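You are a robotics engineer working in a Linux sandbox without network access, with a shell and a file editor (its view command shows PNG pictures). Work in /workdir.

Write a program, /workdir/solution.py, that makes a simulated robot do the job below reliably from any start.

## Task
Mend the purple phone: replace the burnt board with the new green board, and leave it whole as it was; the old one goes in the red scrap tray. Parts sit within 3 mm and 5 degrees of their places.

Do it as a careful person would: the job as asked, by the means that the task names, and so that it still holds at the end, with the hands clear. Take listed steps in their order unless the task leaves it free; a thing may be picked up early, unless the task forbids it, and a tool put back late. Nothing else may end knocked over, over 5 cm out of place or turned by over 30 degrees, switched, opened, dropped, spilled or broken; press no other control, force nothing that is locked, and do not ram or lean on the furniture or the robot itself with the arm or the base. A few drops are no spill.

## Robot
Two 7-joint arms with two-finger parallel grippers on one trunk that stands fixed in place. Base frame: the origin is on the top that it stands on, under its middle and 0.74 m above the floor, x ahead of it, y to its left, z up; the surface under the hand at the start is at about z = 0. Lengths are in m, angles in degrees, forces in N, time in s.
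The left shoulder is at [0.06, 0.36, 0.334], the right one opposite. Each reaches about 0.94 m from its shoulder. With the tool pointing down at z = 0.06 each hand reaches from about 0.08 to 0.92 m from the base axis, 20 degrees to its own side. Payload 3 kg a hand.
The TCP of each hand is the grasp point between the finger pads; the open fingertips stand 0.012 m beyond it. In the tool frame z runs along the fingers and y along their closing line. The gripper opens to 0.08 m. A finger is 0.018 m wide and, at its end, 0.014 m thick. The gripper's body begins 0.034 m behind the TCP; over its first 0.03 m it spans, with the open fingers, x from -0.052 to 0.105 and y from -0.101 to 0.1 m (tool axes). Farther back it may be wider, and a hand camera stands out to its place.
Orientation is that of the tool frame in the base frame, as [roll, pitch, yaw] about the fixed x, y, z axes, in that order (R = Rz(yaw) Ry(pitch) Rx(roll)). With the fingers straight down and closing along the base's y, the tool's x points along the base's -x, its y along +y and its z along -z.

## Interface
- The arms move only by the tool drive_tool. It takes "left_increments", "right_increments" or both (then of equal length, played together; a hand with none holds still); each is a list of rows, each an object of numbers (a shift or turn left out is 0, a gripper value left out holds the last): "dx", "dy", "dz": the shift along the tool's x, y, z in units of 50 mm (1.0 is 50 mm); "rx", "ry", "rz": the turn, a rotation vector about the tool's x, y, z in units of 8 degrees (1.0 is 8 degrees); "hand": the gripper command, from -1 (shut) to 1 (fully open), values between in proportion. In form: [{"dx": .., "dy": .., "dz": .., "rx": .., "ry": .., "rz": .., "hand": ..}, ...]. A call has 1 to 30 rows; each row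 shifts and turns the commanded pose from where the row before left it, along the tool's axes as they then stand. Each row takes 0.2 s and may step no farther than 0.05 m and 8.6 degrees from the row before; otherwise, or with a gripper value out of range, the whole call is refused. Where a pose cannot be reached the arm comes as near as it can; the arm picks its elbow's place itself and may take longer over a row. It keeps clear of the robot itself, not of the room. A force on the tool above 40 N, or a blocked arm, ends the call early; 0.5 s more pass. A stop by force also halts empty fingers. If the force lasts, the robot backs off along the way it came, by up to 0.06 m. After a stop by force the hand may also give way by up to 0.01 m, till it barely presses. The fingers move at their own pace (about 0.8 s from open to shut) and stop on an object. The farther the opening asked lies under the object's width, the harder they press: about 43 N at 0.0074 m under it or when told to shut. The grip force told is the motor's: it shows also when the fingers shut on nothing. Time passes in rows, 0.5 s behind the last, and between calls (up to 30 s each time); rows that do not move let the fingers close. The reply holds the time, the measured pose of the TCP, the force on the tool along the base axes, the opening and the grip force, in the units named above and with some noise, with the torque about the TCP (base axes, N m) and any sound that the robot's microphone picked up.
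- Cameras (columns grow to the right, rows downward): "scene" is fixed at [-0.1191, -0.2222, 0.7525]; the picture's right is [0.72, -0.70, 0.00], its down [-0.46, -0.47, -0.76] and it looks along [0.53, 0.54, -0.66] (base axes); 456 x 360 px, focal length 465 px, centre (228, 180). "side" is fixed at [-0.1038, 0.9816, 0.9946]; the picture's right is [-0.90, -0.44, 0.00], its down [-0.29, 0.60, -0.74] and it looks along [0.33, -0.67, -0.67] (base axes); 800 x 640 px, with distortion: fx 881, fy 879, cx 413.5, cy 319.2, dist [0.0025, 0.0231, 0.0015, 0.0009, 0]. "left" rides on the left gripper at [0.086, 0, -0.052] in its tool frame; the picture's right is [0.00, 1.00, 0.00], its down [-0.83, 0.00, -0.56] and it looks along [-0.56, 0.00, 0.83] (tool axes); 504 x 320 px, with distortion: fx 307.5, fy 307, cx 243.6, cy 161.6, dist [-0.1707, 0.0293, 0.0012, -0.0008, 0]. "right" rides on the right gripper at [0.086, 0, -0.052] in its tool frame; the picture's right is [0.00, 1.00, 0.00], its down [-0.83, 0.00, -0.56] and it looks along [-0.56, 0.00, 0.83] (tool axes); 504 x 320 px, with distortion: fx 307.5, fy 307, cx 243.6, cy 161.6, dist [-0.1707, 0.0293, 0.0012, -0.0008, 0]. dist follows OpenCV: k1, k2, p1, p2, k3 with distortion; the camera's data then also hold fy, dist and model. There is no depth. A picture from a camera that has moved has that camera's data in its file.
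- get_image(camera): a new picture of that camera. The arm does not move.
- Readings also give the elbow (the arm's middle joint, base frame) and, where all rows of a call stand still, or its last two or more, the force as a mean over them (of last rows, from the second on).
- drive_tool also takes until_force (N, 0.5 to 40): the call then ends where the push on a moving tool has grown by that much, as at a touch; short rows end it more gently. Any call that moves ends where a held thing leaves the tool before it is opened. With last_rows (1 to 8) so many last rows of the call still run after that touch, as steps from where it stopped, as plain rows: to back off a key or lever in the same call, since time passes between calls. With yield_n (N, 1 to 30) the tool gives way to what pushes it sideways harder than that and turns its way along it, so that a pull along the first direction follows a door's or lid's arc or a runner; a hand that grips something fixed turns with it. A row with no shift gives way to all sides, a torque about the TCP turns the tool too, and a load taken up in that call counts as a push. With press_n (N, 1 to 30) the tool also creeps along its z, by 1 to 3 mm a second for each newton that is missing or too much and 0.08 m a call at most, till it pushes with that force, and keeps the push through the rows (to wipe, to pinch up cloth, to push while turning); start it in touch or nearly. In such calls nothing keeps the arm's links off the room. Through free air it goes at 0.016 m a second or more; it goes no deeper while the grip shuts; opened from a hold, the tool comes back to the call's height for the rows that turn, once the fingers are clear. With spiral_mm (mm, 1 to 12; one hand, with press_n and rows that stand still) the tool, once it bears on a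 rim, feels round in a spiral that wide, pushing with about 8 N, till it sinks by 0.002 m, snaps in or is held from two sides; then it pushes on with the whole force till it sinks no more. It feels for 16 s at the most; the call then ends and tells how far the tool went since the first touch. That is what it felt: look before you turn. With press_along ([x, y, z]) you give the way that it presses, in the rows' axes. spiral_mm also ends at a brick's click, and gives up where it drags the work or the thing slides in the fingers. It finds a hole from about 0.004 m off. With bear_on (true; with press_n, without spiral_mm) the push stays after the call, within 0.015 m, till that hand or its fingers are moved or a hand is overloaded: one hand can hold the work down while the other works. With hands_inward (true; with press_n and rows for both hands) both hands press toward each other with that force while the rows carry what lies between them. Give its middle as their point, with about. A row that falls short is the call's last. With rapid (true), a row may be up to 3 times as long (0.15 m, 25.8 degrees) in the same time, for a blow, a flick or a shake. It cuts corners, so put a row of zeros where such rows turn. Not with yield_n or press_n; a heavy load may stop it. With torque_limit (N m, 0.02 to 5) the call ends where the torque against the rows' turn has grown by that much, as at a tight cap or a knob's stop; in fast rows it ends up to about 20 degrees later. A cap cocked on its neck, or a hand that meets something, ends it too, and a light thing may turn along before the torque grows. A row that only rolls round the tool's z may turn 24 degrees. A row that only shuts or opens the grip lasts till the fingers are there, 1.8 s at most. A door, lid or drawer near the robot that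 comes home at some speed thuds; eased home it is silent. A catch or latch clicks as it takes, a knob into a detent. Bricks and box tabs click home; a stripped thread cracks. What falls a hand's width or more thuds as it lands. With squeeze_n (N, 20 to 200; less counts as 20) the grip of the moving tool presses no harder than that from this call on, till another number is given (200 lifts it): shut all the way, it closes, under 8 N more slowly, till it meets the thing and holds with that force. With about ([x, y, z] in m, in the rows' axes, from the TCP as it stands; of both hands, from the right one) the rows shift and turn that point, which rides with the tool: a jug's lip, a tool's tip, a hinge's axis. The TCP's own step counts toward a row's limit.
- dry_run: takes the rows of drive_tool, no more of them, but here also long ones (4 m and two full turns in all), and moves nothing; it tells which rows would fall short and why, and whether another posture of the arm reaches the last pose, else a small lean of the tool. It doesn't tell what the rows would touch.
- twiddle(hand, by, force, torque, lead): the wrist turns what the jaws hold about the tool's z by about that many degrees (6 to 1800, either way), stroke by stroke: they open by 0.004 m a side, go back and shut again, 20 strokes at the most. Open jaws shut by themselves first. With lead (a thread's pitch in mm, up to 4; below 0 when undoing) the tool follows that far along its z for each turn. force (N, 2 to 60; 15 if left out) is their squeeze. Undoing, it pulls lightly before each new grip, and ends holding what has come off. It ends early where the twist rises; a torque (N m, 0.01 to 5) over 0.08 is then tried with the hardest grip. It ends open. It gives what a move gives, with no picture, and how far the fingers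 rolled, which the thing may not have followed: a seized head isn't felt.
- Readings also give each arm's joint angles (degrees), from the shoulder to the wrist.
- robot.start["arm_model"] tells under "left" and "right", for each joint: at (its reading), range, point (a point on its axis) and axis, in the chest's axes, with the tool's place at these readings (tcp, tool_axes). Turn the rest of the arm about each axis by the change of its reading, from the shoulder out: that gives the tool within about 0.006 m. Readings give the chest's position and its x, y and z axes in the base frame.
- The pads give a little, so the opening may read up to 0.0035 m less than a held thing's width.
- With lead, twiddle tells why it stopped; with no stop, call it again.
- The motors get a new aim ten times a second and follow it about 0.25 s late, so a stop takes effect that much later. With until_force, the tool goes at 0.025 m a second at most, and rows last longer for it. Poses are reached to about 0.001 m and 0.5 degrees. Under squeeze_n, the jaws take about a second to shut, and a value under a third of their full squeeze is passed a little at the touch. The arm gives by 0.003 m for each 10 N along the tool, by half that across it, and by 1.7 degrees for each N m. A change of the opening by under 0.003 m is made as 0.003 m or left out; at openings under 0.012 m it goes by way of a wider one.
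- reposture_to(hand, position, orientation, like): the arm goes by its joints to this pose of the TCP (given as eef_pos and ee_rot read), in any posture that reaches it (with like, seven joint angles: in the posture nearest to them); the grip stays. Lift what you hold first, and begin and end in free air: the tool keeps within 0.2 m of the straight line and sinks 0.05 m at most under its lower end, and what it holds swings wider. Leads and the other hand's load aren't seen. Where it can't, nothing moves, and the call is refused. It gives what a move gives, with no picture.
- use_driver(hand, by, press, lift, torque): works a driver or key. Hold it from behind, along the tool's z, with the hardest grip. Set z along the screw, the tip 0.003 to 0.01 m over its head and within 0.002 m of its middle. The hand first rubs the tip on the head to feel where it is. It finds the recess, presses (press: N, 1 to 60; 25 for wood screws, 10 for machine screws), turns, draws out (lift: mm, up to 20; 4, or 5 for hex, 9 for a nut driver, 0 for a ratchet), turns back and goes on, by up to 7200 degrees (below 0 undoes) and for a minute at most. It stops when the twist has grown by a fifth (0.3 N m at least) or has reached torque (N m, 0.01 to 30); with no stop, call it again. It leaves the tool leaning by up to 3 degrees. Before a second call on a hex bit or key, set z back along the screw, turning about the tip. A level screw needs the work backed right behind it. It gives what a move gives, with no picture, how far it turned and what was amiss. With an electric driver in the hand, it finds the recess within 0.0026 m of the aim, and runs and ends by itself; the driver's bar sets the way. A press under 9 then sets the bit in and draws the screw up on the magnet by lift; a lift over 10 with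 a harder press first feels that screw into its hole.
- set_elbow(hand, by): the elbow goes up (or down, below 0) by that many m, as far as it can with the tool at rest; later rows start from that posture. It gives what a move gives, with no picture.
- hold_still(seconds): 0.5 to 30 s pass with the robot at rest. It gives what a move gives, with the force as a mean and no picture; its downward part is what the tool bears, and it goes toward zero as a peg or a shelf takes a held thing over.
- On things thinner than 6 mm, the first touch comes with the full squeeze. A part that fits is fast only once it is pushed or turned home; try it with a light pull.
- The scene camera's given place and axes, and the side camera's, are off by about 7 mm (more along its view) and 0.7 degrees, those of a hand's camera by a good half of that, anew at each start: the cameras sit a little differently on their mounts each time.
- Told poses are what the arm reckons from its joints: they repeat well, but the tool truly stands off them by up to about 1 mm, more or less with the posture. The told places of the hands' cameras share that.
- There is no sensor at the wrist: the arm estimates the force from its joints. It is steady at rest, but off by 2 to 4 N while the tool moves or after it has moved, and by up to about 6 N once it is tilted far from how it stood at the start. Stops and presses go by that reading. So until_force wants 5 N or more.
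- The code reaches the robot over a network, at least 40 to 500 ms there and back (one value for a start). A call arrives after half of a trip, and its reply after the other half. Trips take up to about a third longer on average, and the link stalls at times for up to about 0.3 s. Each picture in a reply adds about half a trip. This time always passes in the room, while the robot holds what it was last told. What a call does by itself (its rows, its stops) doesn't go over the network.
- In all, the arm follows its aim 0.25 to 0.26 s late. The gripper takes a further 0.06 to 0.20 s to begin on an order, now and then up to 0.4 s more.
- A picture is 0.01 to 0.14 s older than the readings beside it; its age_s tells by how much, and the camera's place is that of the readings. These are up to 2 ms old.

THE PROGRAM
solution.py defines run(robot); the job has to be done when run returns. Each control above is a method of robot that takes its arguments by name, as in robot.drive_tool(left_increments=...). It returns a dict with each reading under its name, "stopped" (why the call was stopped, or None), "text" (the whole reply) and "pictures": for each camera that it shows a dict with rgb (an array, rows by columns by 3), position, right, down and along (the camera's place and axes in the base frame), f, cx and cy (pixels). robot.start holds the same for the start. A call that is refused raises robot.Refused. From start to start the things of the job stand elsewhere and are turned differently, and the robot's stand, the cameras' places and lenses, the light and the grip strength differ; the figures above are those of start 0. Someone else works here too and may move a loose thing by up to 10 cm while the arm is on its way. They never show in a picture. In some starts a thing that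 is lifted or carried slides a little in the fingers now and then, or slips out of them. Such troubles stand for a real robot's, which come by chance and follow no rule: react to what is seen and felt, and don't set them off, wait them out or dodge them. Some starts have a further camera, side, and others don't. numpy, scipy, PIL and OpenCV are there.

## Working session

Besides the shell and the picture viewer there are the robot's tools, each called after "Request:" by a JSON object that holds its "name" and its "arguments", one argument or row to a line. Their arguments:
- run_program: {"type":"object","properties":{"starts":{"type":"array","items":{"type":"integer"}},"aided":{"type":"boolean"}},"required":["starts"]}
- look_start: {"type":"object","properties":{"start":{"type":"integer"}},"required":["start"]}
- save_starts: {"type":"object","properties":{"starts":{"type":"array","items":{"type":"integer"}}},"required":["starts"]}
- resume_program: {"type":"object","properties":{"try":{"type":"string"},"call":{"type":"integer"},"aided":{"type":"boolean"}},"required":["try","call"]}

Start 0 reads:
time: 0.0
left_eef_pos: [0.4362, 0.4179, 0.3303]
left_ee_rot: [180.0, 0.0, 180.0]
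left_force: [0.0, 0.0, 0.0]
left_torque: [0.0, 0.0, 0.0]
left_finger_gap: 0.08
left_grip_force: 0.1
left_joint angles: [-8.8, -29.5, 0.0, 148.2, 0.0, 61.3, -8.7]
left_elbow: [-0.0231, 0.3469, 0.6501]
right_eef_pos: [0.5586, 0.0425, 0.353]
right_ee_rot: [180.0, 0.0, 180.0]
right_force: [0.0, 0.0, 0.0]
right_torque: [0.0, 0.0, 0.0]
right_finger_gap: 0.08
right_grip_force: 0.1
right_joint angles: [35.2, 15.5, 4.1, 95.0, -1.2, 69.5, 39.7]
right_elbow: [0.1899, -0.2612, 0.6168]
chest position: [-0.0001, 0.0001, 0.334]
chest axes: [[1.0, 0.0004, 0.0], [-0.0004, 1.0, 0.0], [0.0, 0.0, 1.0]]
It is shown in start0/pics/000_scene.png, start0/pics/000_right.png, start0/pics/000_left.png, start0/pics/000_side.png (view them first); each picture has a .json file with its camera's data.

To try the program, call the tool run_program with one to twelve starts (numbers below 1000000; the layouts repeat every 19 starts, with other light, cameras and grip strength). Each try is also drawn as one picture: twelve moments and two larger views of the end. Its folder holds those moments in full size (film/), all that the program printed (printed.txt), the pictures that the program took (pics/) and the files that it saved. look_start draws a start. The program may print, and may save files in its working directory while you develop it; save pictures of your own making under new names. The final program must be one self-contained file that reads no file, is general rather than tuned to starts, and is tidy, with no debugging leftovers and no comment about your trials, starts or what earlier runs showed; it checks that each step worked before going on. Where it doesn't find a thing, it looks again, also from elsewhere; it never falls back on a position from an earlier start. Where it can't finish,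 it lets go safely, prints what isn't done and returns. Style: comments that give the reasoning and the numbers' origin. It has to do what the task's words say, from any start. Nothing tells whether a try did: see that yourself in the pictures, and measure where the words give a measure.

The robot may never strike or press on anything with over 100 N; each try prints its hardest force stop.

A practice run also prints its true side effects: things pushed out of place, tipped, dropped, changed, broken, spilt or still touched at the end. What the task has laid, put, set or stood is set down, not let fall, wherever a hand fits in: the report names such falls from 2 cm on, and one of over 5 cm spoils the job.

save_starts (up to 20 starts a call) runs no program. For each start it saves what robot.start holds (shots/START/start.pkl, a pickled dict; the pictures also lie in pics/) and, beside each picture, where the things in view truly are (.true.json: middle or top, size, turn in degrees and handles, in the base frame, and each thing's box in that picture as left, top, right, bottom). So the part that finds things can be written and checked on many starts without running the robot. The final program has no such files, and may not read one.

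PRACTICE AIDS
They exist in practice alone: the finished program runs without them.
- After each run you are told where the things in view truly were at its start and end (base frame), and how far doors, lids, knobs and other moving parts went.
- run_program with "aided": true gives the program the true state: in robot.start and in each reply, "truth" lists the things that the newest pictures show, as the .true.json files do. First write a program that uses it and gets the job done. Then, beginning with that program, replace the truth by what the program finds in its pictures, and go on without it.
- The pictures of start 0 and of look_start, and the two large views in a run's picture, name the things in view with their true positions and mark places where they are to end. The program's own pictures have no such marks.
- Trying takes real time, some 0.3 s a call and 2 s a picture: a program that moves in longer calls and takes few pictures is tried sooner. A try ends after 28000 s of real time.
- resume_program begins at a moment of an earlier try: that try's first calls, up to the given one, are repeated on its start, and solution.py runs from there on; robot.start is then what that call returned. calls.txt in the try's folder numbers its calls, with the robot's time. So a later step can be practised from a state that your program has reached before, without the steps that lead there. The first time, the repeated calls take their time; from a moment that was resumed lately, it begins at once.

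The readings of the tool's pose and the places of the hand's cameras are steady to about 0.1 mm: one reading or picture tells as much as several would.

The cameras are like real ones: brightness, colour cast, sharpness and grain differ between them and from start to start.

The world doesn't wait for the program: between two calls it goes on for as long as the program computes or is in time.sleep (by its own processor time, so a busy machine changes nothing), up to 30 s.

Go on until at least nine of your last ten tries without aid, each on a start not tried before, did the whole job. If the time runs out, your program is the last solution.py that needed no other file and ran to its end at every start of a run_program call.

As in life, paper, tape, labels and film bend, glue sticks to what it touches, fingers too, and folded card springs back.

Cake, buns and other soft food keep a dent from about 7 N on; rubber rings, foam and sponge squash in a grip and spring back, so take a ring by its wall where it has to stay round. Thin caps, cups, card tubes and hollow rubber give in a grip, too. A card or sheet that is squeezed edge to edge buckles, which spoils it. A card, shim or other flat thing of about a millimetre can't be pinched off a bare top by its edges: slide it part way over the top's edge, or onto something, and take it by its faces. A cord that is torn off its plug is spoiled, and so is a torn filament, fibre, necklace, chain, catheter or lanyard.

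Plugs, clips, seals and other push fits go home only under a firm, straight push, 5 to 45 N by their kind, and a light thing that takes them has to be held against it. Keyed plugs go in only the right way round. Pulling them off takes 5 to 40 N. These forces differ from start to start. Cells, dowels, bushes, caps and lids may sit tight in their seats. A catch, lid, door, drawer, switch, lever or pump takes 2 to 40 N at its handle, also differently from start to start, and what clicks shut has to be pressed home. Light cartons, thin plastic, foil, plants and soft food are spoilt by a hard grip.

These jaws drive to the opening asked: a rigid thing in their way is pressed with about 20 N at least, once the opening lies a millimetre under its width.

```bash
cd /workdir; ls -laR . | head -60; cat start0/pics/*.json; nproc; free -g; python3 -c "import cv2, scipy, numpy; print(cv2.__version__, scipy.__version__, numpy.__version__)"; pip list 2>/dev/null
```

```text
.:
total 16
drwxr-xr-x  4 agent agent 4096 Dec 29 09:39 .
drwxr-xr-x 22 root  root  4096 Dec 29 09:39 ..
drwxr-xr-x  2 agent agent 4096 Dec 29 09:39 pics
drwxr-xr-x  3 agent agent 4096 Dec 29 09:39 start0

./pics:
total 8
drwxr-xr-x 2 agent agent 4096 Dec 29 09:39 .
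drwxr-xr-x 4 agent agent 4096 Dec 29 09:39 ..

./start0:
total 12
drwxr-xr-x 3 agent agent 4096 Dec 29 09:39 .
drwxr-xr-x 4 agent agent 4096 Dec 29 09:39 ..
drwxr-xr-x 2 agent agent 4096 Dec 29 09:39 pics

./start0/pics:
total 1352
drwxr-xr-x 2 agent agent   4096 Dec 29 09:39 .
drwxr-xr-x 3 agent agent   4096 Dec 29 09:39 ..
-rw-r--r-- 1 agent agent    272 Jan  1  1970 000_left.json
-rw-r--r-- 1 agent agent 234970 Jan  1  1970 000_left.png
-rw-r--r-- 1 agent agent    274 Jan  1  1970 000_right.json
-rw-r--r-- 1 agent agent 237120 Jan  1  1970 000_right.png
-rw-r--r-- 1 agent agent    199 Jan  1  1970 000_scene.json
-rw-r--r-- 1 agent agent 256140 Jan  1  1970 000_scene.png
-rw-r--r-- 1 agent agent    277 Jan  1  1970 000_side.json
-rw-r--r-- 1 agent agent 622615 Jan  1  1970 000_side.png
{"position": [0.3491, 0.4171, 0.3823], "right": [-0.0008, 1.0, 0.0007], "down": [0.8268, 0.0003, 0.5625], "along": [0.5625, 0.001, -0.8268], "f": 307.5, "cx": 243.6, "cy": 161.6, "fy": 307.0, "dist": [-0.1707, 0.0293, 0.0012, -0.0008, 0], "model": "radial", "age_s": 0.03}{"position": [0.4715, 0.0429, 0.4057], "right": [-0.0002, 1.0, 0.0015], "down": [0.8262, -0.0007, 0.5632], "along": [0.5632, 0.0013, -0.8262], "f": 307.5, "cx": 243.6, "cy": 161.6, "fy": 307.0, "dist": [-0.1707, 0.0293, 0.0012, -0.0008, 0], "model": "radial", "age_s": 0.03}{"position": [-0.1191, -0.2222, 0.7525], "right": [0.7176, -0.6965, 0.0], "down": [-0.4564, -0.4703, -0.7553], "along": [0.5261, 0.542, -0.6553], "f": 464.8, "cx": 228.0, "cy": 180.0, "age_s": 0.024}{"position": [-0.1038, 0.9816, 0.9946], "right": [-0.8988, -0.4383, 0.0], "down": [-0.2928, 0.6005, -0.7441], "along": [0.3262, -0.6688, -0.6681], "f": 881.0, "cx": 413.5, "cy": 319.2, "fy": 879.0, "dist": [0.0025, 0.0231, 0.0015, 0.0009, 0], "model": "radial",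 "age_s": 0.027}2
               total        used        free      shared  buff/cache   available
Mem:               3           0           3           0           0           3
Swap:              0           0           0
4.12.0 1.16.1 2.3.5
```

View /workdir/start0/pics/000_scene.png

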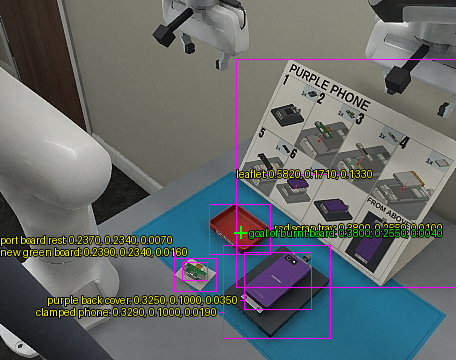

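View /workdir/start0/pics/000_right.png

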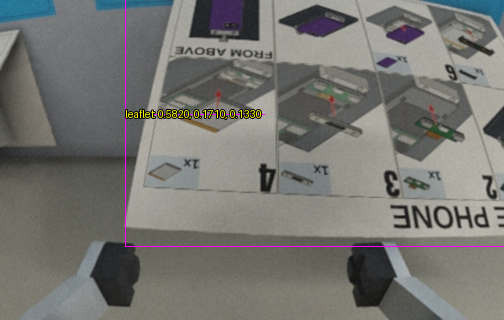

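View /workdir/start0/pics/000_left.png

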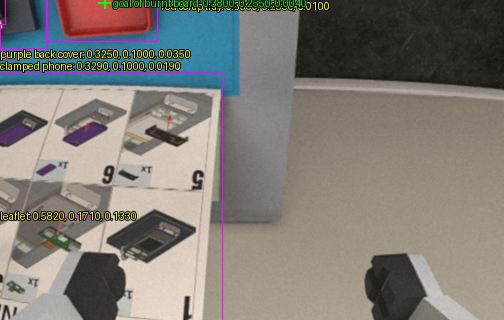

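View /workdir/start0/pics/000_side.png

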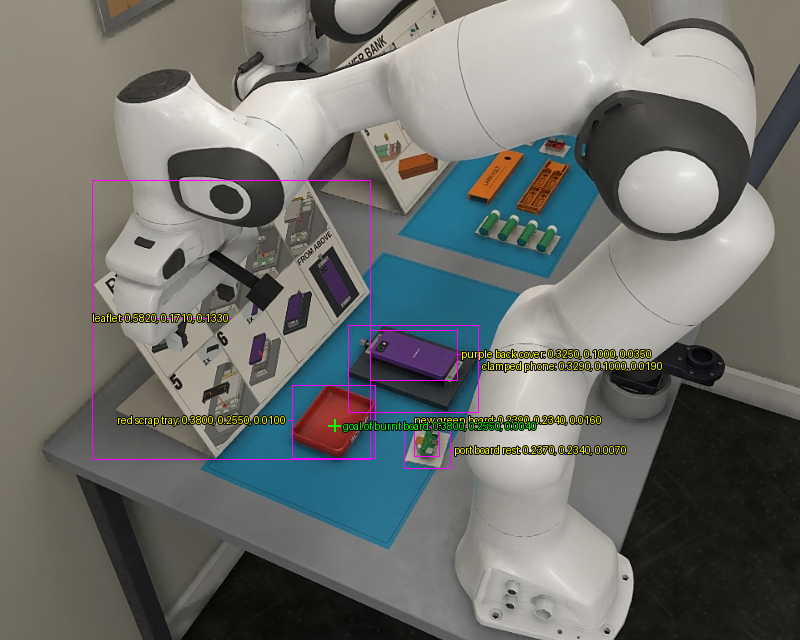

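Request:
{"name": "save_starts", "arguments": {
  "starts": [0,1,2,3,4,5,6,7,8,9,10,11,12,13,14,15,16,17,18]
}}

```text
shots/0: start.pkl, pics/000_scene.true.json, pics/000_right.true.json, pics/000_left.true.json, pics/000_side.true.json
shots/1: start.pkl, pics/000_scene.true.json, pics/000_right.true.json, pics/000_left.true.json, pics/000_side.true.json
shots/2: start.pkl, pics/000_scene.true.json, pics/000_right.true.json, pics/000_left.true.json, pics/000_side.true.json
shots/3: start.pkl, pics/000_scene.true.json, pics/000_right.true.json, pics/000_left.true.json, pics/000_side.true.json
shots/4: start.pkl, pics/000_scene.true.json, pics/000_right.true.json, pics/000_left.true.json, pics/000_side.true.json
shots/5: start.pkl, pics/000_scene.true.json, pics/000_right.true.json, pics/000_left.true.json, pics/000_side.true.json
shots/6: start.pkl, pics/000_scene.true.json, pics/000_right.true.json, pics/000_left.true.json, pics/000_side.true.json
shots/7: start.pkl, pics/000_scene.true.json, pics/000_right.true.json, pics/000_left.true.json, pics/000_side.true.json
shots/8: start.pkl, pics/000_scene.true.json, pics/000_right.true.json, pics/000_left.true.json, pics/000_side.true.json
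shots/9: start.pkl, pics/000_scene.true.json, pics/000_right.true.json, pics/000_left.true.json, pics/000_side.true.json
shots/10: start.pkl, pics/000_scene.true.json, pics/000_right.true.json, pics/000_left.true.json, pics/000_side.true.json
shots/11: start.pkl, pics/000_scene.true.json, pics/000_right.true.json, pics/000_left.true.json, pics/000_side.true.json
shots/12: start.pkl, pics/000_scene.true.json, pics/000_right.true.json, pics/000_left.true.json, pics/000_side.true.json
shots/13: start.pkl, pics/000_scene.true.json, pics/000_right.true.json, pics/000_left.true.json, pics/000_side.true.json
shots/14: start.pkl, pics/000_scene.true.json, pics/000_right.true.json, pics/000_left.true.json, pics/000_side.true.json
shots/15: start.pkl, pics/000_scene.true.json, pics/000_right.true.json, pics/000_left.true.json, pics/000_side.true.json
shots/16: start.pkl, pics/000_scene.true.json, pics/000_right.true.json, pics/000_left.true.json, pics/000_side.true.json
shots/17: start.pkl, pics/000_scene.true.json, pics/000_right.true.json, pics/000_left.true.json, pics/000_side.true.json
shots/18: start.pkl, pics/000_scene.true.json, pics/000_right.true.json, pics/000_left.true.json, pics/000_side.true.json
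```

```bash
cd /workdir; ls -R shots/0 shots/1; cat shots/0/pics/*.true.json; python3 -c "
import pickle
d=pickle.load(open('shots/0/start.pkl','rb'))
for k,v in d.items():
    if k=='pictures':
        for c,p in v.items(): print(c,{a:(b if a!='rgb' else b.shape) for a,b in p.items()})
    else: print(k,repr(v))
"
```

```text
shots/0:
pics
start.pkl

shots/0/pics:
000_left.json
000_left.png
000_left.true.json
000_right.json
000_right.png
000_right.true.json
000_scene.json
000_scene.png
000_scene.true.json
000_side.json
000_side.png
000_side.true.json

shots/1:
pics
start.pkl

shots/1/pics:
000_left.json
000_left.png
000_left.true.json
000_right.json
000_right.png
000_right.true.json
000_scene.json
000_scene.png
000_scene.true.json
000_side.json
000_side.png
000_side.true.json
{"time_s": 0.0, "things": [{"name": "new green board", "centre": [0.239, 0.234, 0.016], "size": [0.046, 0.032, 0.006], "yaw": -79.0, "tilt": 0, "foot_top_z": [0.013, 0.019]}, {"name": "purple back cover", "centre": [0.325, 0.1, 0.035], "size": [0.058, 0.126, 0.01], "yaw": -90.0, "tilt": 0, "foot_top_z": [0.03, 0.04], "box": [-25, -10, 5, 24]}, {"name": "scrap", "top": [0.38, 0.255, 0.004], "size": [0.104, 0.079], "yaw": -90.0}, {"name": "leaflet", "centre": [0.582, 0.171, 0.133], "size": [0.42, 0.193, 0.265], "yaw": -93.0, "tilt": 0, "foot_top_z": [0.0, 0.265], "box": [-32, 72, 222, 355]}, {"name": "red scrap tray", "centre": [0.38, 0.255, 0.01], "size": [0.11, 0.085, 0.02], "yaw": -90.0, "tilt": 0, "foot_top_z": [0.0, 0.02], "box": [46, -29, 157, 41]}, {"name": "clamped phone", "centre": [0.329, 0.1, 0.019], "size": [0.12, 0.178, 0.038], "yaw": -90.0, "tilt": 0, "foot_top_z": [0.0, 0.038], "box": [-28, -17, 47, 48]}, {"name": "port board rest", "centre": [0.237, 0.234, 0.007], "size": [0.064, 0.052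, 0.013], "yaw": -79.0, "tilt": 0, "foot_top_z": [0.0, 0.013]}]}{"time_s": 0.0, "things": [{"name": "new green board", "centre": [0.239, 0.234, 0.016], "size": [0.046, 0.032, 0.006], "yaw": -79.0, "tilt": 0, "foot_top_z": [0.013, 0.019]}, {"name": "purple back cover", "centre": [0.325, 0.1, 0.035], "size": [0.058, 0.126, 0.01], "yaw": -90.0, "tilt": 0, "foot_top_z": [0.03, 0.04]}, {"name": "scrap", "top": [0.38, 0.255, 0.004], "size": [0.104, 0.079], "yaw": -90.0}, {"name": "leaflet", "centre": [0.582, 0.171, 0.133], "size": [0.42, 0.193, 0.265], "yaw": -93.0, "tilt": 0, "foot_top_z": [0.0, 0.265], "box": [125, -21, 518, 246]}, {"name": "red scrap tray", "centre": [0.38, 0.255, 0.01], "size": [0.11, 0.085, 0.02], "yaw": -90.0, "tilt": 0, "foot_top_z": [0.0, 0.02]}, {"name": "clamped phone", "centre": [0.329, 0.1, 0.019], "size": [0.12, 0.178, 0.038], "yaw": -90.0, "tilt": 0, "foot_top_z": [0.0, 0.038]}, {"name": "port board rest", "centre": [0.237, 0.234, 0.007], "size": [0.064, 0.052, 0.013], "yaw": -79.0, "tilt": 0, "foot_top_z": [0.0, 0.013]}]}{"time_s": 0.0, "things": [{"name": "new green board", "centre": [0.239, 0.234, 0.016], "size": [0.046, 0.032, 0.006], "yaw": -79.0, "tilt": 0, "foot_top_z": [0.013, 0.019], "box": [182, 262, 207, 280]}, {"name": "purple back cover", "centre": [0.325, 0.1, 0.035], "size": [0.058, 0.126, 0.01], "yaw": -90.0, "tilt": 0, "foot_top_z": [0.03, 0.04], "box": [244, 252, 311, 309]}, {"name": "scrap", "top": [0.38, 0.255, 0.004], "size": [0.104, 0.079], "yaw": -90.0}, {"name": "leaflet", "centre": [0.582, 0.171, 0.133], "size": [0.42, 0.193, 0.265], "yaw": -93.0, "tilt": 0, "foot_top_z": [0.0, 0.265], "box": [236, 59, 456, 287]}, {"name": "red scrap tray", "centre": [0.38, 0.255, 0.01], "size": [0.11, 0.085, 0.02], "yaw": -90.0, "tilt":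 0, "foot_top_z": [0.0, 0.02], "box": [209, 204, 270, 254]}, {"name": "clamped phone", "centre": [0.329, 0.1, 0.019], "size": [0.12, 0.178, 0.038], "yaw": -90.0, "tilt": 0, "foot_top_z": [0.0, 0.038], "box": [223, 245, 330, 338]}, {"name": "port board rest", "centre": [0.237, 0.234, 0.007], "size": [0.064, 0.052, 0.013], "yaw": -79.0, "tilt": 0, "foot_top_z": [0.0, 0.013], "box": [174, 258, 216, 291]}]}{"time_s": 0.0, "things": [{"name": "new green board", "centre": [0.239, 0.234, 0.016], "size": [0.046, 0.032, 0.006], "yaw": -79.0, "tilt": 0, "foot_top_z": [0.013, 0.019], "box": [414, 428, 439, 456]}, {"name": "purple back cover", "centre": [0.325, 0.1, 0.035], "size": [0.058, 0.126, 0.01], "yaw": -90.0, "tilt": 0, "foot_top_z": [0.03, 0.04], "box": [370, 330, 457, 380]}, {"name": "scrap", "top": [0.38, 0.255, 0.004], "size": [0.104, 0.079], "yaw": -90.0}, {"name": "leaflet", "centre": [0.582, 0.171, 0.133], "size": [0.42, 0.193, 0.265], "yaw": -93.0, "tilt": 0, "foot_top_z": [0.0, 0.265], "box": [92, 180, 370, 459]}, {"name": "red scrap tray", "centre": [0.38, 0.255, 0.01], "size": [0.11, 0.085, 0.02], "yaw": -90.0, "tilt": 0, "foot_top_z": [0.0, 0.02], "box": [292, 385, 375, 458]}, {"name": "clamped phone", "centre": [0.329, 0.1, 0.019], "size": [0.12, 0.178, 0.038], "yaw": -90.0, "tilt": 0, "foot_top_z": [0.0, 0.038], "box": [348, 325, 478, 412]}, {"name": "port board rest", "centre": [0.237, 0.234, 0.007], "size": [0.064, 0.052, 0.013], "yaw": -79.0, "tilt": 0, "foot_top_z": [0.0, 0.013], "box": [404, 427, 450, 468]}]}stopped None
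text 'time: 0.0\nleft_eef_pos: [0.4362, 0.4179, 0.3303]\nleft_ee_rot: [180.0, 0.0, 180.0]\nleft_force: [0.0, 0.0, 0.0]\nleft_torque: [0.0, 0.0, 0.0]\nleft_finger_gap: 0.08\nleft_grip_force: 0.1\nleft_joint angles: [-8.8, -29.5, 0.0, 148.2, 0.0, 61.3, -8.7]\nleft_elbow: [-0.0231, 0.3469, 0.6501]\nright_eef_pos: [0.5586, 0.0425, 0.353]\nright_ee_rot: [180.0, 0.0, 180.0]\nright_force: [0.0, 0.0, 0.0]\nright_torque: [0.0, 0.0, 0.0]\nright_finger_gap: 0.08\nright_grip_force: 0.1\nright_joint angles: [35.2, 15.5, 4.1, 95.0, -1.2, 69.5, 39.7]\nright_elbow: [0.1899, -0.2612, 0.6168]\nchest position: [-0.0001, 0.0001, 0.334]\nchest axes: [[1.0, 0.0004, 0.0], [-0.0004, 1.0, 0.0], [0.0, 0.0, 1.0]]'
time 0.0
left_eef_pos [0.4362, 0.4179, 0.3303]
left_ee_rot [180.0, 0.0, 180.0]
left_force [0.0, 0.0, 0.0]
left_torque [0.0, 0.0, 0.0]
left_finger_gap 0.08
left_grip_force 0.1
left_joint angles [-8.8, -29.5, 0.0, 148.2, 0.0, 61.3, -8.7]
left_elbow [-0.0231, 0.3469, 0.6501]
right_eef_pos [0.5586, 0.0425, 0.353]
right_ee_rot [180.0, 0.0, 180.0]
right_force [0.0, 0.0, 0.0]
right_torque [0.0, 0.0, 0.0]
right_finger_gap 0.08
right_grip_force 0.1
right_joint angles [35.2, 15.5, 4.1, 95.0, -1.2, 69.5, 39.7]
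right_elbow [0.1899, -0.2612, 0.6168]
chest position [-0.0001, 0.0001, 0.334]
chest axes [[1.0, 0.0004, 0.0], [-0.0004, 1.0, 0.0], [0.0, 0.0, 1.0]]
scene {'position': array([-0.1191, -0.2222,  0.7525]), 'right': array([ 0.7176, -0.6965,  0.    ]), 'down': array([-0.4564, -0.4703, -0.7553]), 'along': array([ 0.5261,  0.542 , -0.6553]), 'f': 464.8, 'cx': 228.0, 'cy': 180.0, 'age_s': 0.024, 'rgb': (360, 456, 3)}
right {'position': array([0.4715, 0.0429, 0.4057]), 'right': array([-2.0e-04,  1.0e+00,  1.5e-03]), 'down': array([ 8.262e-01, -7.000e-04,  5.632e-01]), 'along': array([ 0.5632,  0.0013, -0.8262]), 'f': 307.5, 'cx': 243.6, 'cy': 161.6, 'fy': 307.0, 'dist': array([-0.1707,  0.0293,  0.0012, -0.0008,  0.    ]), 'model': 'radial', 'age_s': 0.03, 'rgb': (320, 504, 3)}
left {'position': array([0.3491, 0.4171, 0.3823]), 'right': array([-8.e-04,  1.e+00,  7.e-04]), 'down': array([8.268e-01, 3.000e-04, 5.625e-01]), 'along': array([ 0.5625,  0.001 , -0.8268]), 'f': 307.5, 'cx': 243.6, 'cy': 161.6, 'fy': 307.0, 'dist': array([-0.1707,  0.0293,  0.0012, -0.0008,  0.    ]), 'model': 'radial', 'age_s': 0.03, 'rgb': (320, 504, 3)}
side {'position': array([-0.1038,  0.9816,  0.9946]), 'right': array([-0.8988, -0.4383,  0.    ]), 'down': array([-0.2928,  0.6005, -0.7441]), 'along': array([ 0.3262, -0.6688, -0.6681]), 'f': 881.0, 'cx': 413.5, 'cy': 319.2, 'fy': 879.0, 'dist': array([0.0025, 0.0231, 0.0015, 0.0009, 0.    ]), 'model': 'radial', 'age_s': 0.027, 'rgb': (640, 800, 3)}
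arm_model {'left': {'at': [-8.76, -29.46, 0.04, 148.21, 0.02, 61.26, -8.75], 'range': [[-164.0, 164.0], [-99.0, 99.0], [-164.0, 164.0], [6.0, 174.0], [-164.0, 164.0], [-33.0, 179.0], [-209.0, 119.0]], 'point': [[0.06, 0.36, 0.0], [0.06, 0.36, 0.0], [-0.0936, 0.3363, 0.2752], [-0.0226, 0.3472, 0.3158], [0.3494, 0.4044, 0.2034], [0.3494, 0.4044, 0.2034], [0.4364, 0.4177, 0.0964]], 'axis': [[0.0, 0.0, -1.0], [-0.1524, 0.9883, 0.0], [0.486, 0.0749, -0.8707], [-0.1518, 0.9884, 0.0003], [-0.8666, -0.1332, 0.481], [-0.1519, 0.9884, 0.0], [0.0001, 0.0, 1.0]], 'slides': [False, False, False, False, False, False, False], 'tcp': [0.4364, 0.4177, -0.0036], 'tool_axes': [[-1.0, 0.0002, 0.0001], [0.0002, 1.0, 0.0], [-0.0001, 0.0, -1.0]]}, 'right': {'at': [35.25, 15.48, 4.13, 94.96, -1.16, 69.55, 39.68], 'range': [[-164.0, 164.0], [-99.0, 99.0], [-164.0, 164.0], [6.0, 174.0], [-164.0, 164.0], [-33.0, 179.0], [-209.0, 119.0]], 'point': [[0.06, -0.36, 0.0], [0.06, -0.36, 0.0], [0.1289, -0.3113, 0.3046], [0.1902, -0.2607, 0.2826], [0.4906, -0.014, 0.2261], [0.4906, -0.014, 0.2261], [0.5584, 0.0422, 0.1191]], 'axis': [[0.0, 0.0, 1.0], [-0.5771, 0.8167, 0.0], [0.218, 0.1541, 0.9637], [-0.6323, 0.7745, 0.0192], [0.7218, 0.598, -0.3485], [-0.6379, 0.7701, 0.0003], [0.0005, 0.0008, -1.0]], 'slides': [False, False, False, False, False, False, False], 'tcp': [0.5585, 0.0423, 0.0191], 'tool_axes': [[-1.0, 0.0008, -0.0005], [0.0008, 1.0, 0.0008], [0.0005, 0.0008, -1.0]]}}
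```

```bash
cd /workdir; mkdir -p tmp; python3 -c "
import pickle, json, cv2, numpy as np
ims=[]
for s in range(19):
    d=pickle.load(open(f'shots/{s}/start.pkl','rb'))
    t=json.load(open(f'shots/{s}/pics/000_scene.true.json'))
    print('==',s,list(d['pictures']),d['left_eef_pos'],d['left_ee_rot'],d['right_eef_pos'],d['right_ee_rot'],d['chest position'], d['pictures']['scene']['position'], d['pictures']['scene']['f'],d['pictures']['scene']['rgb'].shape, d['pictures']['left']['f'],d['pictures']['left']['rgb'].shape)
    for th in t['things']:
        print('   ',th['name'],th.get('centre',th.get('top')),th['size'],th['yaw'])
    im=d['pictures']['scene']['rgb'][:,:,::-1].copy()
    cv2.putText(im,str(s),(5,25),0,1,(0,255,255),2)
    ims.append(cv2.resize(im,(456,360)))
ims.append(np.zeros_like(ims[0]))
for k in range(2):
    pass
a=np.vstack([np.hstack(ims[i*4:i*4+4]) for i in range(3)])
cv2.imwrite('tmp/sc_a.png',a)
a=np.vstack([np.hstack(ims[i*4:i*4+4]) for i in range(3,5)])
cv2.imwrite('tmp/sc_b.png',a)
"
```

```text
== 0 ['scene', 'right', 'left', 'side'] [0.4362, 0.4179, 0.3303] [180.0, 0.0, 180.0] [0.5586, 0.0425, 0.353] [180.0, 0.0, 180.0] [-0.0001, 0.0001, 0.334] [-0.1191 -0.2222  0.7525] 464.8 (360, 456, 3) 307.5 (320, 504, 3)
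    new green board [0.239, 0.234, 0.016] [0.046, 0.032, 0.006] -79.0
    purple back cover [0.325, 0.1, 0.035] [0.058, 0.126, 0.01] -90.0
    scrap [0.38, 0.255, 0.004] [0.104, 0.079] -90.0
    leaflet [0.582, 0.171, 0.133] [0.42, 0.193, 0.265] -93.0
    red scrap tray [0.38, 0.255, 0.01] [0.11, 0.085, 0.02] -90.0
    clamped phone [0.329, 0.1, 0.019] [0.12, 0.178, 0.038] -90.0
    port board rest [0.237, 0.234, 0.007] [0.064, 0.052, 0.013] -79.0
== 1 ['scene', 'right', 'left', 'side'] [0.4473, 0.4391, 0.3162] [180.0, 0.0, -179.9] [0.5554, -0.0705, 0.3497] [-180.0, 0.0, 180.0] [-0.0002, 0.0001, 0.3339] [-0.0098  0.703   0.7168] 493.8 (360, 456, 3) 307.5 (320, 504, 3)
    new green board [0.255, 0.213, 0.016] [0.046, 0.032, 0.006] -77.0
    purple back cover [0.325, 0.05, 0.035] [0.058, 0.126, 0.01] -90.0
    scrap [0.38, 0.205, 0.004] [0.104, 0.079] -90.0
    leaflet [0.562, -0.012, 0.133] [0.42, 0.193, 0.265] -86.0
    red scrap tray [0.38, 0.205, 0.01] [0.11, 0.085, 0.02] -90.0
    clamped phone [0.329, 0.05, 0.019] [0.12, 0.178, 0.038] -90.0
    port board rest [0.253, 0.212, 0.007] [0.064, 0.052, 0.013] -77.0
== 2 ['scene', 'right', 'left', 'side'] [0.4241, 0.4934, 0.3528] [-180.0, -0.1, -179.9] [0.4804, 0.0667, 0.2498] [-180.0, -0.1, 180.0] [0.0001, -0.0002, 0.334] [-0.0775 -0.3317  0.5693] 460.5 (360, 456, 3) 307.5 (320, 504, 3)
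    new green board [0.246, 0.309, 0.016] [0.046, 0.032, 0.006] -95.0
    purple back cover [0.325, 0.15, 0.035] [0.058, 0.126, 0.01] -90.0
    scrap [0.38, 0.305, 0.004] [0.104, 0.079] -90.0
    leaflet [0.591, 0.198, 0.133] [0.42, 0.193, 0.265] -95.0
    clamped phone [0.329, 0.15, 0.019] [0.12, 0.178, 0.038] -90.0
    red scrap tray [0.38, 0.305, 0.01] [0.11, 0.085, 0.02] -90.0
    green battery cell [0.362, -0.255, 0.013] [0.064, 0.018, 0.018] -90.0
    port board rest [0.243, 0.309, 0.007] [0.064, 0.052, 0.013] -95.0
    green battery cell [0.324, -0.255, 0.013] [0.064, 0.018, 0.018] -90.0
    white cell rest [0.305, -0.255, 0.003] [0.06, 0.15, 0.006] -90.0
    green battery cell [0.286, -0.255, 0.013] [0.064, 0.018, 0.018] -90.0
== 3 ['scene', 'right', 'left', 'side'] [0.4966, 0.4527, 0.3116] [180.0, 0.0, 180.0] [0.5704, -0.1232, 0.3533] [179.9, 0.0, -180.0] [0.0001, -0.0, 0.3339] [-0.2756 -0.3831  0.6134] 443.3 (360, 456, 3) 307.5 (320, 504, 3)
    new green board [0.234, 0.17, 0.016] [0.046, 0.032, 0.006] -102.0
    purple back cover [0.325, 0.05, 0.035] [0.058, 0.126, 0.01] -90.0
    scrap [0.38, 0.205, 0.004] [0.104, 0.079] -90.0
    leaflet [0.564, 0.005, 0.133] [0.42, 0.193, 0.265] -97.0
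    red scrap tray [0.38, 0.205, 0.01] [0.11, 0.085, 0.02] -90.0
== 4 ['scene', 'right', 'left', 'side'] [0.4682, 0.3464, 0.343] [-180.0, 0.0, -179.9] [0.5354, -0.015, 0.2625] [180.0, -0.1, -179.9] [0.0001, 0.0001, 0.334] [-0.0972 -0.3826  0.7452] 494.5 (360, 456, 3) 307.5 (320, 504, 3)
    new green board [0.312, 0.246, 0.016] [0.046, 0.032, 0.006] -60.0
    purple back cover [0.325, 0.05, 0.035] [0.058, 0.126, 0.01] -90.0
    scrap [0.165, 0.187, 0.004] [0.104, 0.079] 65.0
    leaflet [0.561, 0.028, 0.133] [0.42, 0.193, 0.265] -88.0
    clamped phone [0.329, 0.05, 0.019] [0.12, 0.178, 0.038] -90.0
    port board rest [0.31, 0.244, 0.007] [0.064, 0.052, 0.013] -60.0
== 5 ['scene', 'right', 'left', 'side'] [0.4739, 0.4149, 0.3187] [180.0, 0.1, -179.9] [0.5194, -0.0003, 0.2777] [180.0, 0.0, -179.9] [0.0001, -0.0001, 0.3341] [0.0073 0.6668 0.7754] 494.5 (360, 456, 3) 307.5 (320, 504, 3)
    new green board [0.271, 0.258, 0.016] [0.046, 0.032, 0.006] -74.0
    purple back cover [0.325, 0.05, 0.035] [0.058, 0.126, 0.01] -90.0
    scrap [0.38, 0.205, 0.004] [0.104, 0.079] -90.0
    leaflet [0.595, 0.101, 0.133] [0.42, 0.193, 0.265] -82.0
    clamped phone [0.329, 0.05, 0.019] [0.12, 0.178, 0.038] -90.0
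    red scrap tray [0.38, 0.205, 0.01] [0.11, 0.085, 0.02] -90.0
    port board rest [0.269, 0.257, 0.007] [0.064, 0.052, 0.013] -74.0
== 6 ['scene', 'right', 'left', 'side'] [0.4873, 0.463, 0.3142] [180.0, 0.1, -180.0] [0.5563, -0.064, 0.3107] [180.0, 0.0, 180.0] [-0.0, -0.0001, 0.3341] [-0.2772 -0.4981  0.9561] 494.5 (360, 456, 3) 307.5 (320, 504, 3)
    new green board [0.292, 0.257, 0.016] [0.046, 0.032, 0.006] -103.0
    purple back cover [0.325, 0.05, 0.035] [0.058, 0.126, 0.01] -90.0
    scrap [0.38, 0.205, 0.004] [0.104, 0.079] -90.0
    leaflet [0.581, 0.138, 0.133] [0.42, 0.193, 0.265] -86.0
    clamped phone [0.329, 0.05, 0.019] [0.12, 0.178, 0.038] -90.0
    red scrap tray [0.38, 0.205, 0.01] [0.11, 0.085, 0.02] -90.0
    port board rest [0.29, 0.257, 0.007] [0.064, 0.052, 0.013] -103.0
== 7 ['scene', 'right', 'left', 'side'] [0.5593, 0.3721, 0.2656] [180.0, 0.0, -179.9] [0.6418, -0.1129, 0.3268] [180.0, 0.0, -180.0] [-0.0002, 0.0002, 0.3341] [0.5471 0.8056 0.6319] 494.5 (360, 456, 3) 307.5 (320, 504, 3)
    new green board [0.231, 0.19, 0.016] [0.046, 0.032, 0.006] -52.0
    purple back cover [0.325, 0.05, 0.035] [0.058, 0.126, 0.01] -90.0
    scrap [0.38, 0.205, 0.004] [0.104, 0.079] -90.0
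    leaflet [0.571, -0.005, 0.133] [0.42, 0.193, 0.265] -84.0
    red scrap tray [0.38, 0.205, 0.01] [0.11, 0.085, 0.02] -90.0
== 8 ['scene', 'right', 'left', 'side'] [0.5155, 0.3587, 0.2964] [-180.0, 0.0, -180.0] [0.6008, -0.1322, 0.2937] [-180.0, 0.0, 180.0] [0.0001, -0.0001, 0.3339] [ 0.2989 -0.6097  0.6358] 416.1 (360, 456, 3) 307.5 (320, 504, 3)
    new green board [0.248, 0.197, 0.016] [0.046, 0.032, 0.006] -56.0
    purple back cover [0.325, 0.05, 0.035] [0.058, 0.126, 0.01] -90.0
    scrap [0.38, 0.205, 0.004] [0.104, 0.079] -90.0
    leaflet [0.583, -0.022, 0.133] [0.42, 0.193, 0.265] -84.0
    red scrap tray [0.38, 0.205, 0.01] [0.11, 0.085, 0.02] -90.0
    port board rest [0.247, 0.196, 0.007] [0.064, 0.052, 0.013] -56.0
    green battery cell [0.362, -0.355, 0.013] [0.064, 0.018, 0.018] -90.0
    clamped phone [0.329, 0.05, 0.019] [0.12, 0.178, 0.038] -90.0
== 9 ['scene', 'right', 'left', 'side'] [0.4982, 0.4067, 0.2745] [180.0, 0.0, 180.0] [0.6311, -0.1185, 0.3042] [180.0, 0.0, -180.0] [0.0002, 0.0001, 0.3341] [-0.1839 -0.3914  0.65  ] 494.5 (360, 456, 3) 307.5 (320, 504, 3)
    new green board [0.258, 0.213, 0.016] [0.046, 0.032, 0.006] -67.0
    purple back cover [0.325, 0.05, 0.035] [0.058, 0.126, 0.01] -90.0
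    scrap [0.38, 0.205, 0.004] [0.104, 0.079] -90.0
    leaflet [0.581, 0.109, 0.133] [0.42, 0.193, 0.265] -88.0
    red scrap tray [0.38, 0.205, 0.01] [0.11, 0.085, 0.02] -90.0
    port board rest [0.256, 0.212, 0.007] [0.064, 0.052, 0.013] -67.0
== 10 ['scene', 'right', 'left', 'side'] [0.4648, 0.3504, 0.3284] [180.0, 0.0, -180.0] [0.5467, -0.1129, 0.3099] [180.0, -0.1, -180.0] [-0.0001, -0.0, 0.3341] [ 0.1719 -0.5695  0.7144] 494.5 (360, 456, 3) 307.5 (320, 504, 3)
    new green board [0.223, 0.186, 0.016] [0.046, 0.032, 0.006] -122.0
    purple back cover [0.325, 0.05, 0.035] [0.058, 0.126, 0.01] -90.0
    scrap [0.38, 0.205, 0.004] [0.104, 0.079] -90.0
    leaflet [0.578, -0.042, 0.133] [0.42, 0.193, 0.265] -80.0
    red scrap tray [0.38, 0.205, 0.01] [0.11, 0.085, 0.02] -90.0
    clamped phone [0.329, 0.05, 0.019] [0.12, 0.178, 0.038] -90.0
    green battery cell [0.362, -0.355, 0.013] [0.064, 0.018, 0.018] -90.0
    port board rest [0.221, 0.187, 0.007] [0.064, 0.052, 0.013] -122.0
    green battery cell [0.324, -0.355, 0.013] [0.064, 0.018, 0.018] -90.0
== 11 ['scene', 'right', 'left', 'side'] [0.4807, 0.4687, 0.2872] [180.0, 0.0, 179.9] [0.6536, -0.0127, 0.2505] [180.0, 0.0, -180.0] [0.0002, -0.0001, 0.3339] [-0.0333  0.7136  0.6688] 420.1 (360, 456, 3) 307.5 (320, 504, 3)
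    new green board [0.245, 0.229, 0.016] [0.046, 0.032, 0.006] -94.0
    purple back cover [0.325, 0.05, 0.035] [0.058, 0.126, 0.01] -90.0
    scrap [0.371, 0.175, 0.004] [0.104, 0.079] -170.0
    leaflet [0.57, -0.023, 0.133] [0.42, 0.193, 0.265] -97.0
    clamped phone [0.329, 0.05, 0.019] [0.12, 0.178, 0.038] -90.0
    red scrap tray [0.371, 0.175, 0.01] [0.11, 0.085, 0.02] -170.0
    port board rest [0.242, 0.229, 0.007] [0.064, 0.052, 0.013] -94.0
== 12 ['scene', 'right', 'left', 'side'] [0.4346, 0.3527, 0.3372] [-180.0, 0.0, -180.0] [0.5912, -0.121, 0.249] [-180.0, 0.0, 180.0] [0.0, -0.0001, 0.3339] [-0.052  -0.293   0.8176] 494.5 (360, 456, 3) 307.5 (320, 504, 3)
    new green board [0.247, 0.19, 0.016] [0.046, 0.032, 0.006] -89.0
    purple back cover [0.325, 0.05, 0.035] [0.058, 0.126, 0.01] -90.0
    scrap [0.38, 0.205, 0.004] [0.104, 0.079] -90.0
    leaflet [0.594, 0.144, 0.133] [0.42, 0.193, 0.265] -83.0
    red scrap tray [0.38, 0.205, 0.01] [0.11, 0.085, 0.02] -90.0
    clamped phone [0.329, 0.05, 0.019] [0.12, 0.178, 0.038] -90.0
    green battery cell [0.362, -0.355, 0.013] [0.064, 0.018, 0.018] -90.0
    port board rest [0.245, 0.19, 0.007] [0.064, 0.052, 0.013] -89.0
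    green battery cell [0.324, -0.355, 0.013] [0.064, 0.018, 0.018] -90.0
    leaflet [0.619, -0.53, 0.133] [0.42, 0.193, 0.265] -90.0
    white cell rest [0.305, -0.355, 0.003] [0.06, 0.15, 0.006] -90.0
== 13 ['scene', 'right', 'left', 'side'] [0.4893, 0.3322, 0.3504] [180.0, 0.0, -180.0] [0.5404, -0.0831, 0.3334] [179.9, -0.1, 179.9] [0.0001, -0.0001, 0.3341] [0.1462 0.9087 1.0171] 494.5 (360, 456, 3) 307.5 (320, 504, 3)
    new green board [0.209, 0.169, 0.016] [0.046, 0.032, 0.006] -110.0
    purple back cover [0.325, 0.05, 0.035] [0.058, 0.126, 0.01] -90.0
    scrap [0.38, 0.205, 0.004] [0.104, 0.079] -90.0
    leaflet [0.579, -0.024, 0.133] [0.42, 0.193, 0.265] -92.0
    red scrap tray [0.38, 0.205, 0.01] [0.11, 0.085, 0.02] -90.0
    clamped phone [0.329, 0.05, 0.019] [0.12, 0.178, 0.038] -90.0
== 14 ['scene', 'right', 'left', 'side'] [0.5417, 0.4128, 0.3116] [-180.0, 0.0, -179.9] [0.5078, -0.0967, 0.2621] [-180.0, 0.0, -180.0] [0.0001, 0.0, 0.3339] [ 0.0874 -0.538   0.6481] 494.5 (360, 456, 3) 307.5 (320, 504, 3)
    new green board [0.276, 0.197, 0.016] [0.046, 0.032, 0.006] -83.0
    purple back cover [0.325, 0.05, 0.035] [0.058, 0.126, 0.01] -90.0
    scrap [0.38, 0.205, 0.004] [0.104, 0.079] -90.0
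    leaflet [0.606, 0.017, 0.133] [0.42, 0.193, 0.265] -85.0
    clamped phone [0.329, 0.05, 0.019] [0.12, 0.178, 0.038] -90.0
    green battery cell [0.362, -0.355, 0.013] [0.064, 0.018, 0.018] -90.0
    green battery cell [0.324, -0.355, 0.013] [0.064, 0.018, 0.018] -90.0
    red scrap tray [0.38, 0.205, 0.01] [0.11, 0.085, 0.02] -90.0
    white cell rest [0.305, -0.355, 0.003] [0.06, 0.15, 0.006] -90.0
    green battery cell [0.286, -0.355, 0.013] [0.064, 0.018, 0.018] -90.0
    green battery cell [0.248, -0.355, 0.013] [0.064, 0.018, 0.018] -90.0
== 15 ['scene', 'right', 'left', 'side'] [0.3996, 0.5404, 0.2583] [-180.0, 0.0, -180.0] [0.4848, 0.0121, 0.2721] [180.0, 0.0, 179.9] [-0.0002, 0.0, 0.3339] [-0.2043 -0.1417  0.6935] 493.4 (360, 456, 3) 307.5 (320, 504, 3)
    new green board [0.272, 0.305, 0.016] [0.046, 0.032, 0.006] -115.0
    purple back cover [0.325, 0.1, 0.035] [0.058, 0.126, 0.01] -90.0
    scrap [0.38, 0.255, 0.004] [0.104, 0.079] -90.0
    leaflet [0.591, 0.223, 0.133] [0.42, 0.193, 0.265] -91.0
    clamped phone [0.329, 0.1, 0.019] [0.12, 0.178, 0.038] -90.0
    port board rest [0.27, 0.306, 0.007] [0.064, 0.052, 0.013] -115.0
    red scrap tray [0.38, 0.255, 0.01] [0.11, 0.085, 0.02] -90.0
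    green battery cell [0.362, -0.305, 0.013] [0.064, 0.018, 0.018] -90.0
    green battery cell [0.324, -0.305, 0.013] [0.064, 0.018, 0.018] -90.0
== 16 ['scene', 'right', 'left', 'side'] [0.3779, 0.5553, 0.299] [180.0, 0.0, -179.9] [0.5222, 0.0915, 0.3077] [-180.0, 0.0, 179.9] [0.0002, 0.0001, 0.334] [-0.2278 -0.5595  0.8707] 494.5 (360, 456, 3) 307.5 (320, 504, 3)
    new green board [0.166, 0.218, 0.016] [0.046, 0.032, 0.006] -89.0
    purple back cover [0.275, 0.1, 0.035] [0.058, 0.126, 0.01] -90.0
    scrap [0.33, 0.255, 0.004] [0.104, 0.079] -90.0
    leaflet [0.568, 0.176, 0.133] [0.42, 0.193, 0.265] -91.0
    clamped phone [0.279, 0.1, 0.019] [0.12, 0.178, 0.038] -90.0
    red scrap tray [0.33, 0.255, 0.01] [0.11, 0.085, 0.02] -90.0
== 17 ['scene', 'right', 'left', 'side'] [0.5134, 0.3476, 0.3385] [-180.0, 0.1, 180.0] [0.4848, -0.02, 0.2674] [-179.9, 0.0, 180.0] [0.0001, -0.0, 0.3341] [-0.1037 -0.2247  0.8135] 493.4 (360, 456, 3) 307.5 (320, 504, 3)
    new green board [0.292, 0.204, 0.016] [0.046, 0.032, 0.006] -79.0
    purple back cover [0.325, 0.05, 0.035] [0.058, 0.126, 0.01] -90.0
    scrap [0.38, 0.205, 0.004] [0.104, 0.079] -90.0
    leaflet [0.552, 0.034, 0.133] [0.42, 0.193, 0.265] -93.0
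    clamped phone [0.329, 0.05, 0.019] [0.12, 0.178, 0.038] -90.0
    red scrap tray [0.38, 0.205, 0.01] [0.11, 0.085, 0.02] -90.0
    port board rest [0.289, 0.203, 0.007] [0.064, 0.052, 0.013] -79.0
    green battery cell [0.362, -0.355, 0.013] [0.064, 0.018, 0.018] -90.0
== 18 ['scene', 'right', 'left', 'side'] [0.4842, 0.4653, 0.339] [-180.0, -0.1, 180.0] [0.6212, -0.1062, 0.2934] [180.0, 0.0, -180.0] [-0.0001, -0.0001, 0.334] [ 0.0572 -0.2488  0.8904] 465.1 (360, 456, 3) 307.5 (320, 504, 3)
    new green board [0.283, 0.231, 0.016] [0.046, 0.032, 0.006] -112.0
    purple back cover [0.325, 0.05, 0.035] [0.058, 0.126, 0.01] -90.0
    scrap [0.38, 0.205, 0.004] [0.104, 0.079] -90.0
    leaflet [0.586, 0.052, 0.133] [0.42, 0.193, 0.265] -93.0
    clamped phone [0.329, 0.05, 0.019] [0.12, 0.178, 0.038] -90.0
    red scrap tray [0.38, 0.205, 0.01] [0.11, 0.085, 0.02] -90.0
```

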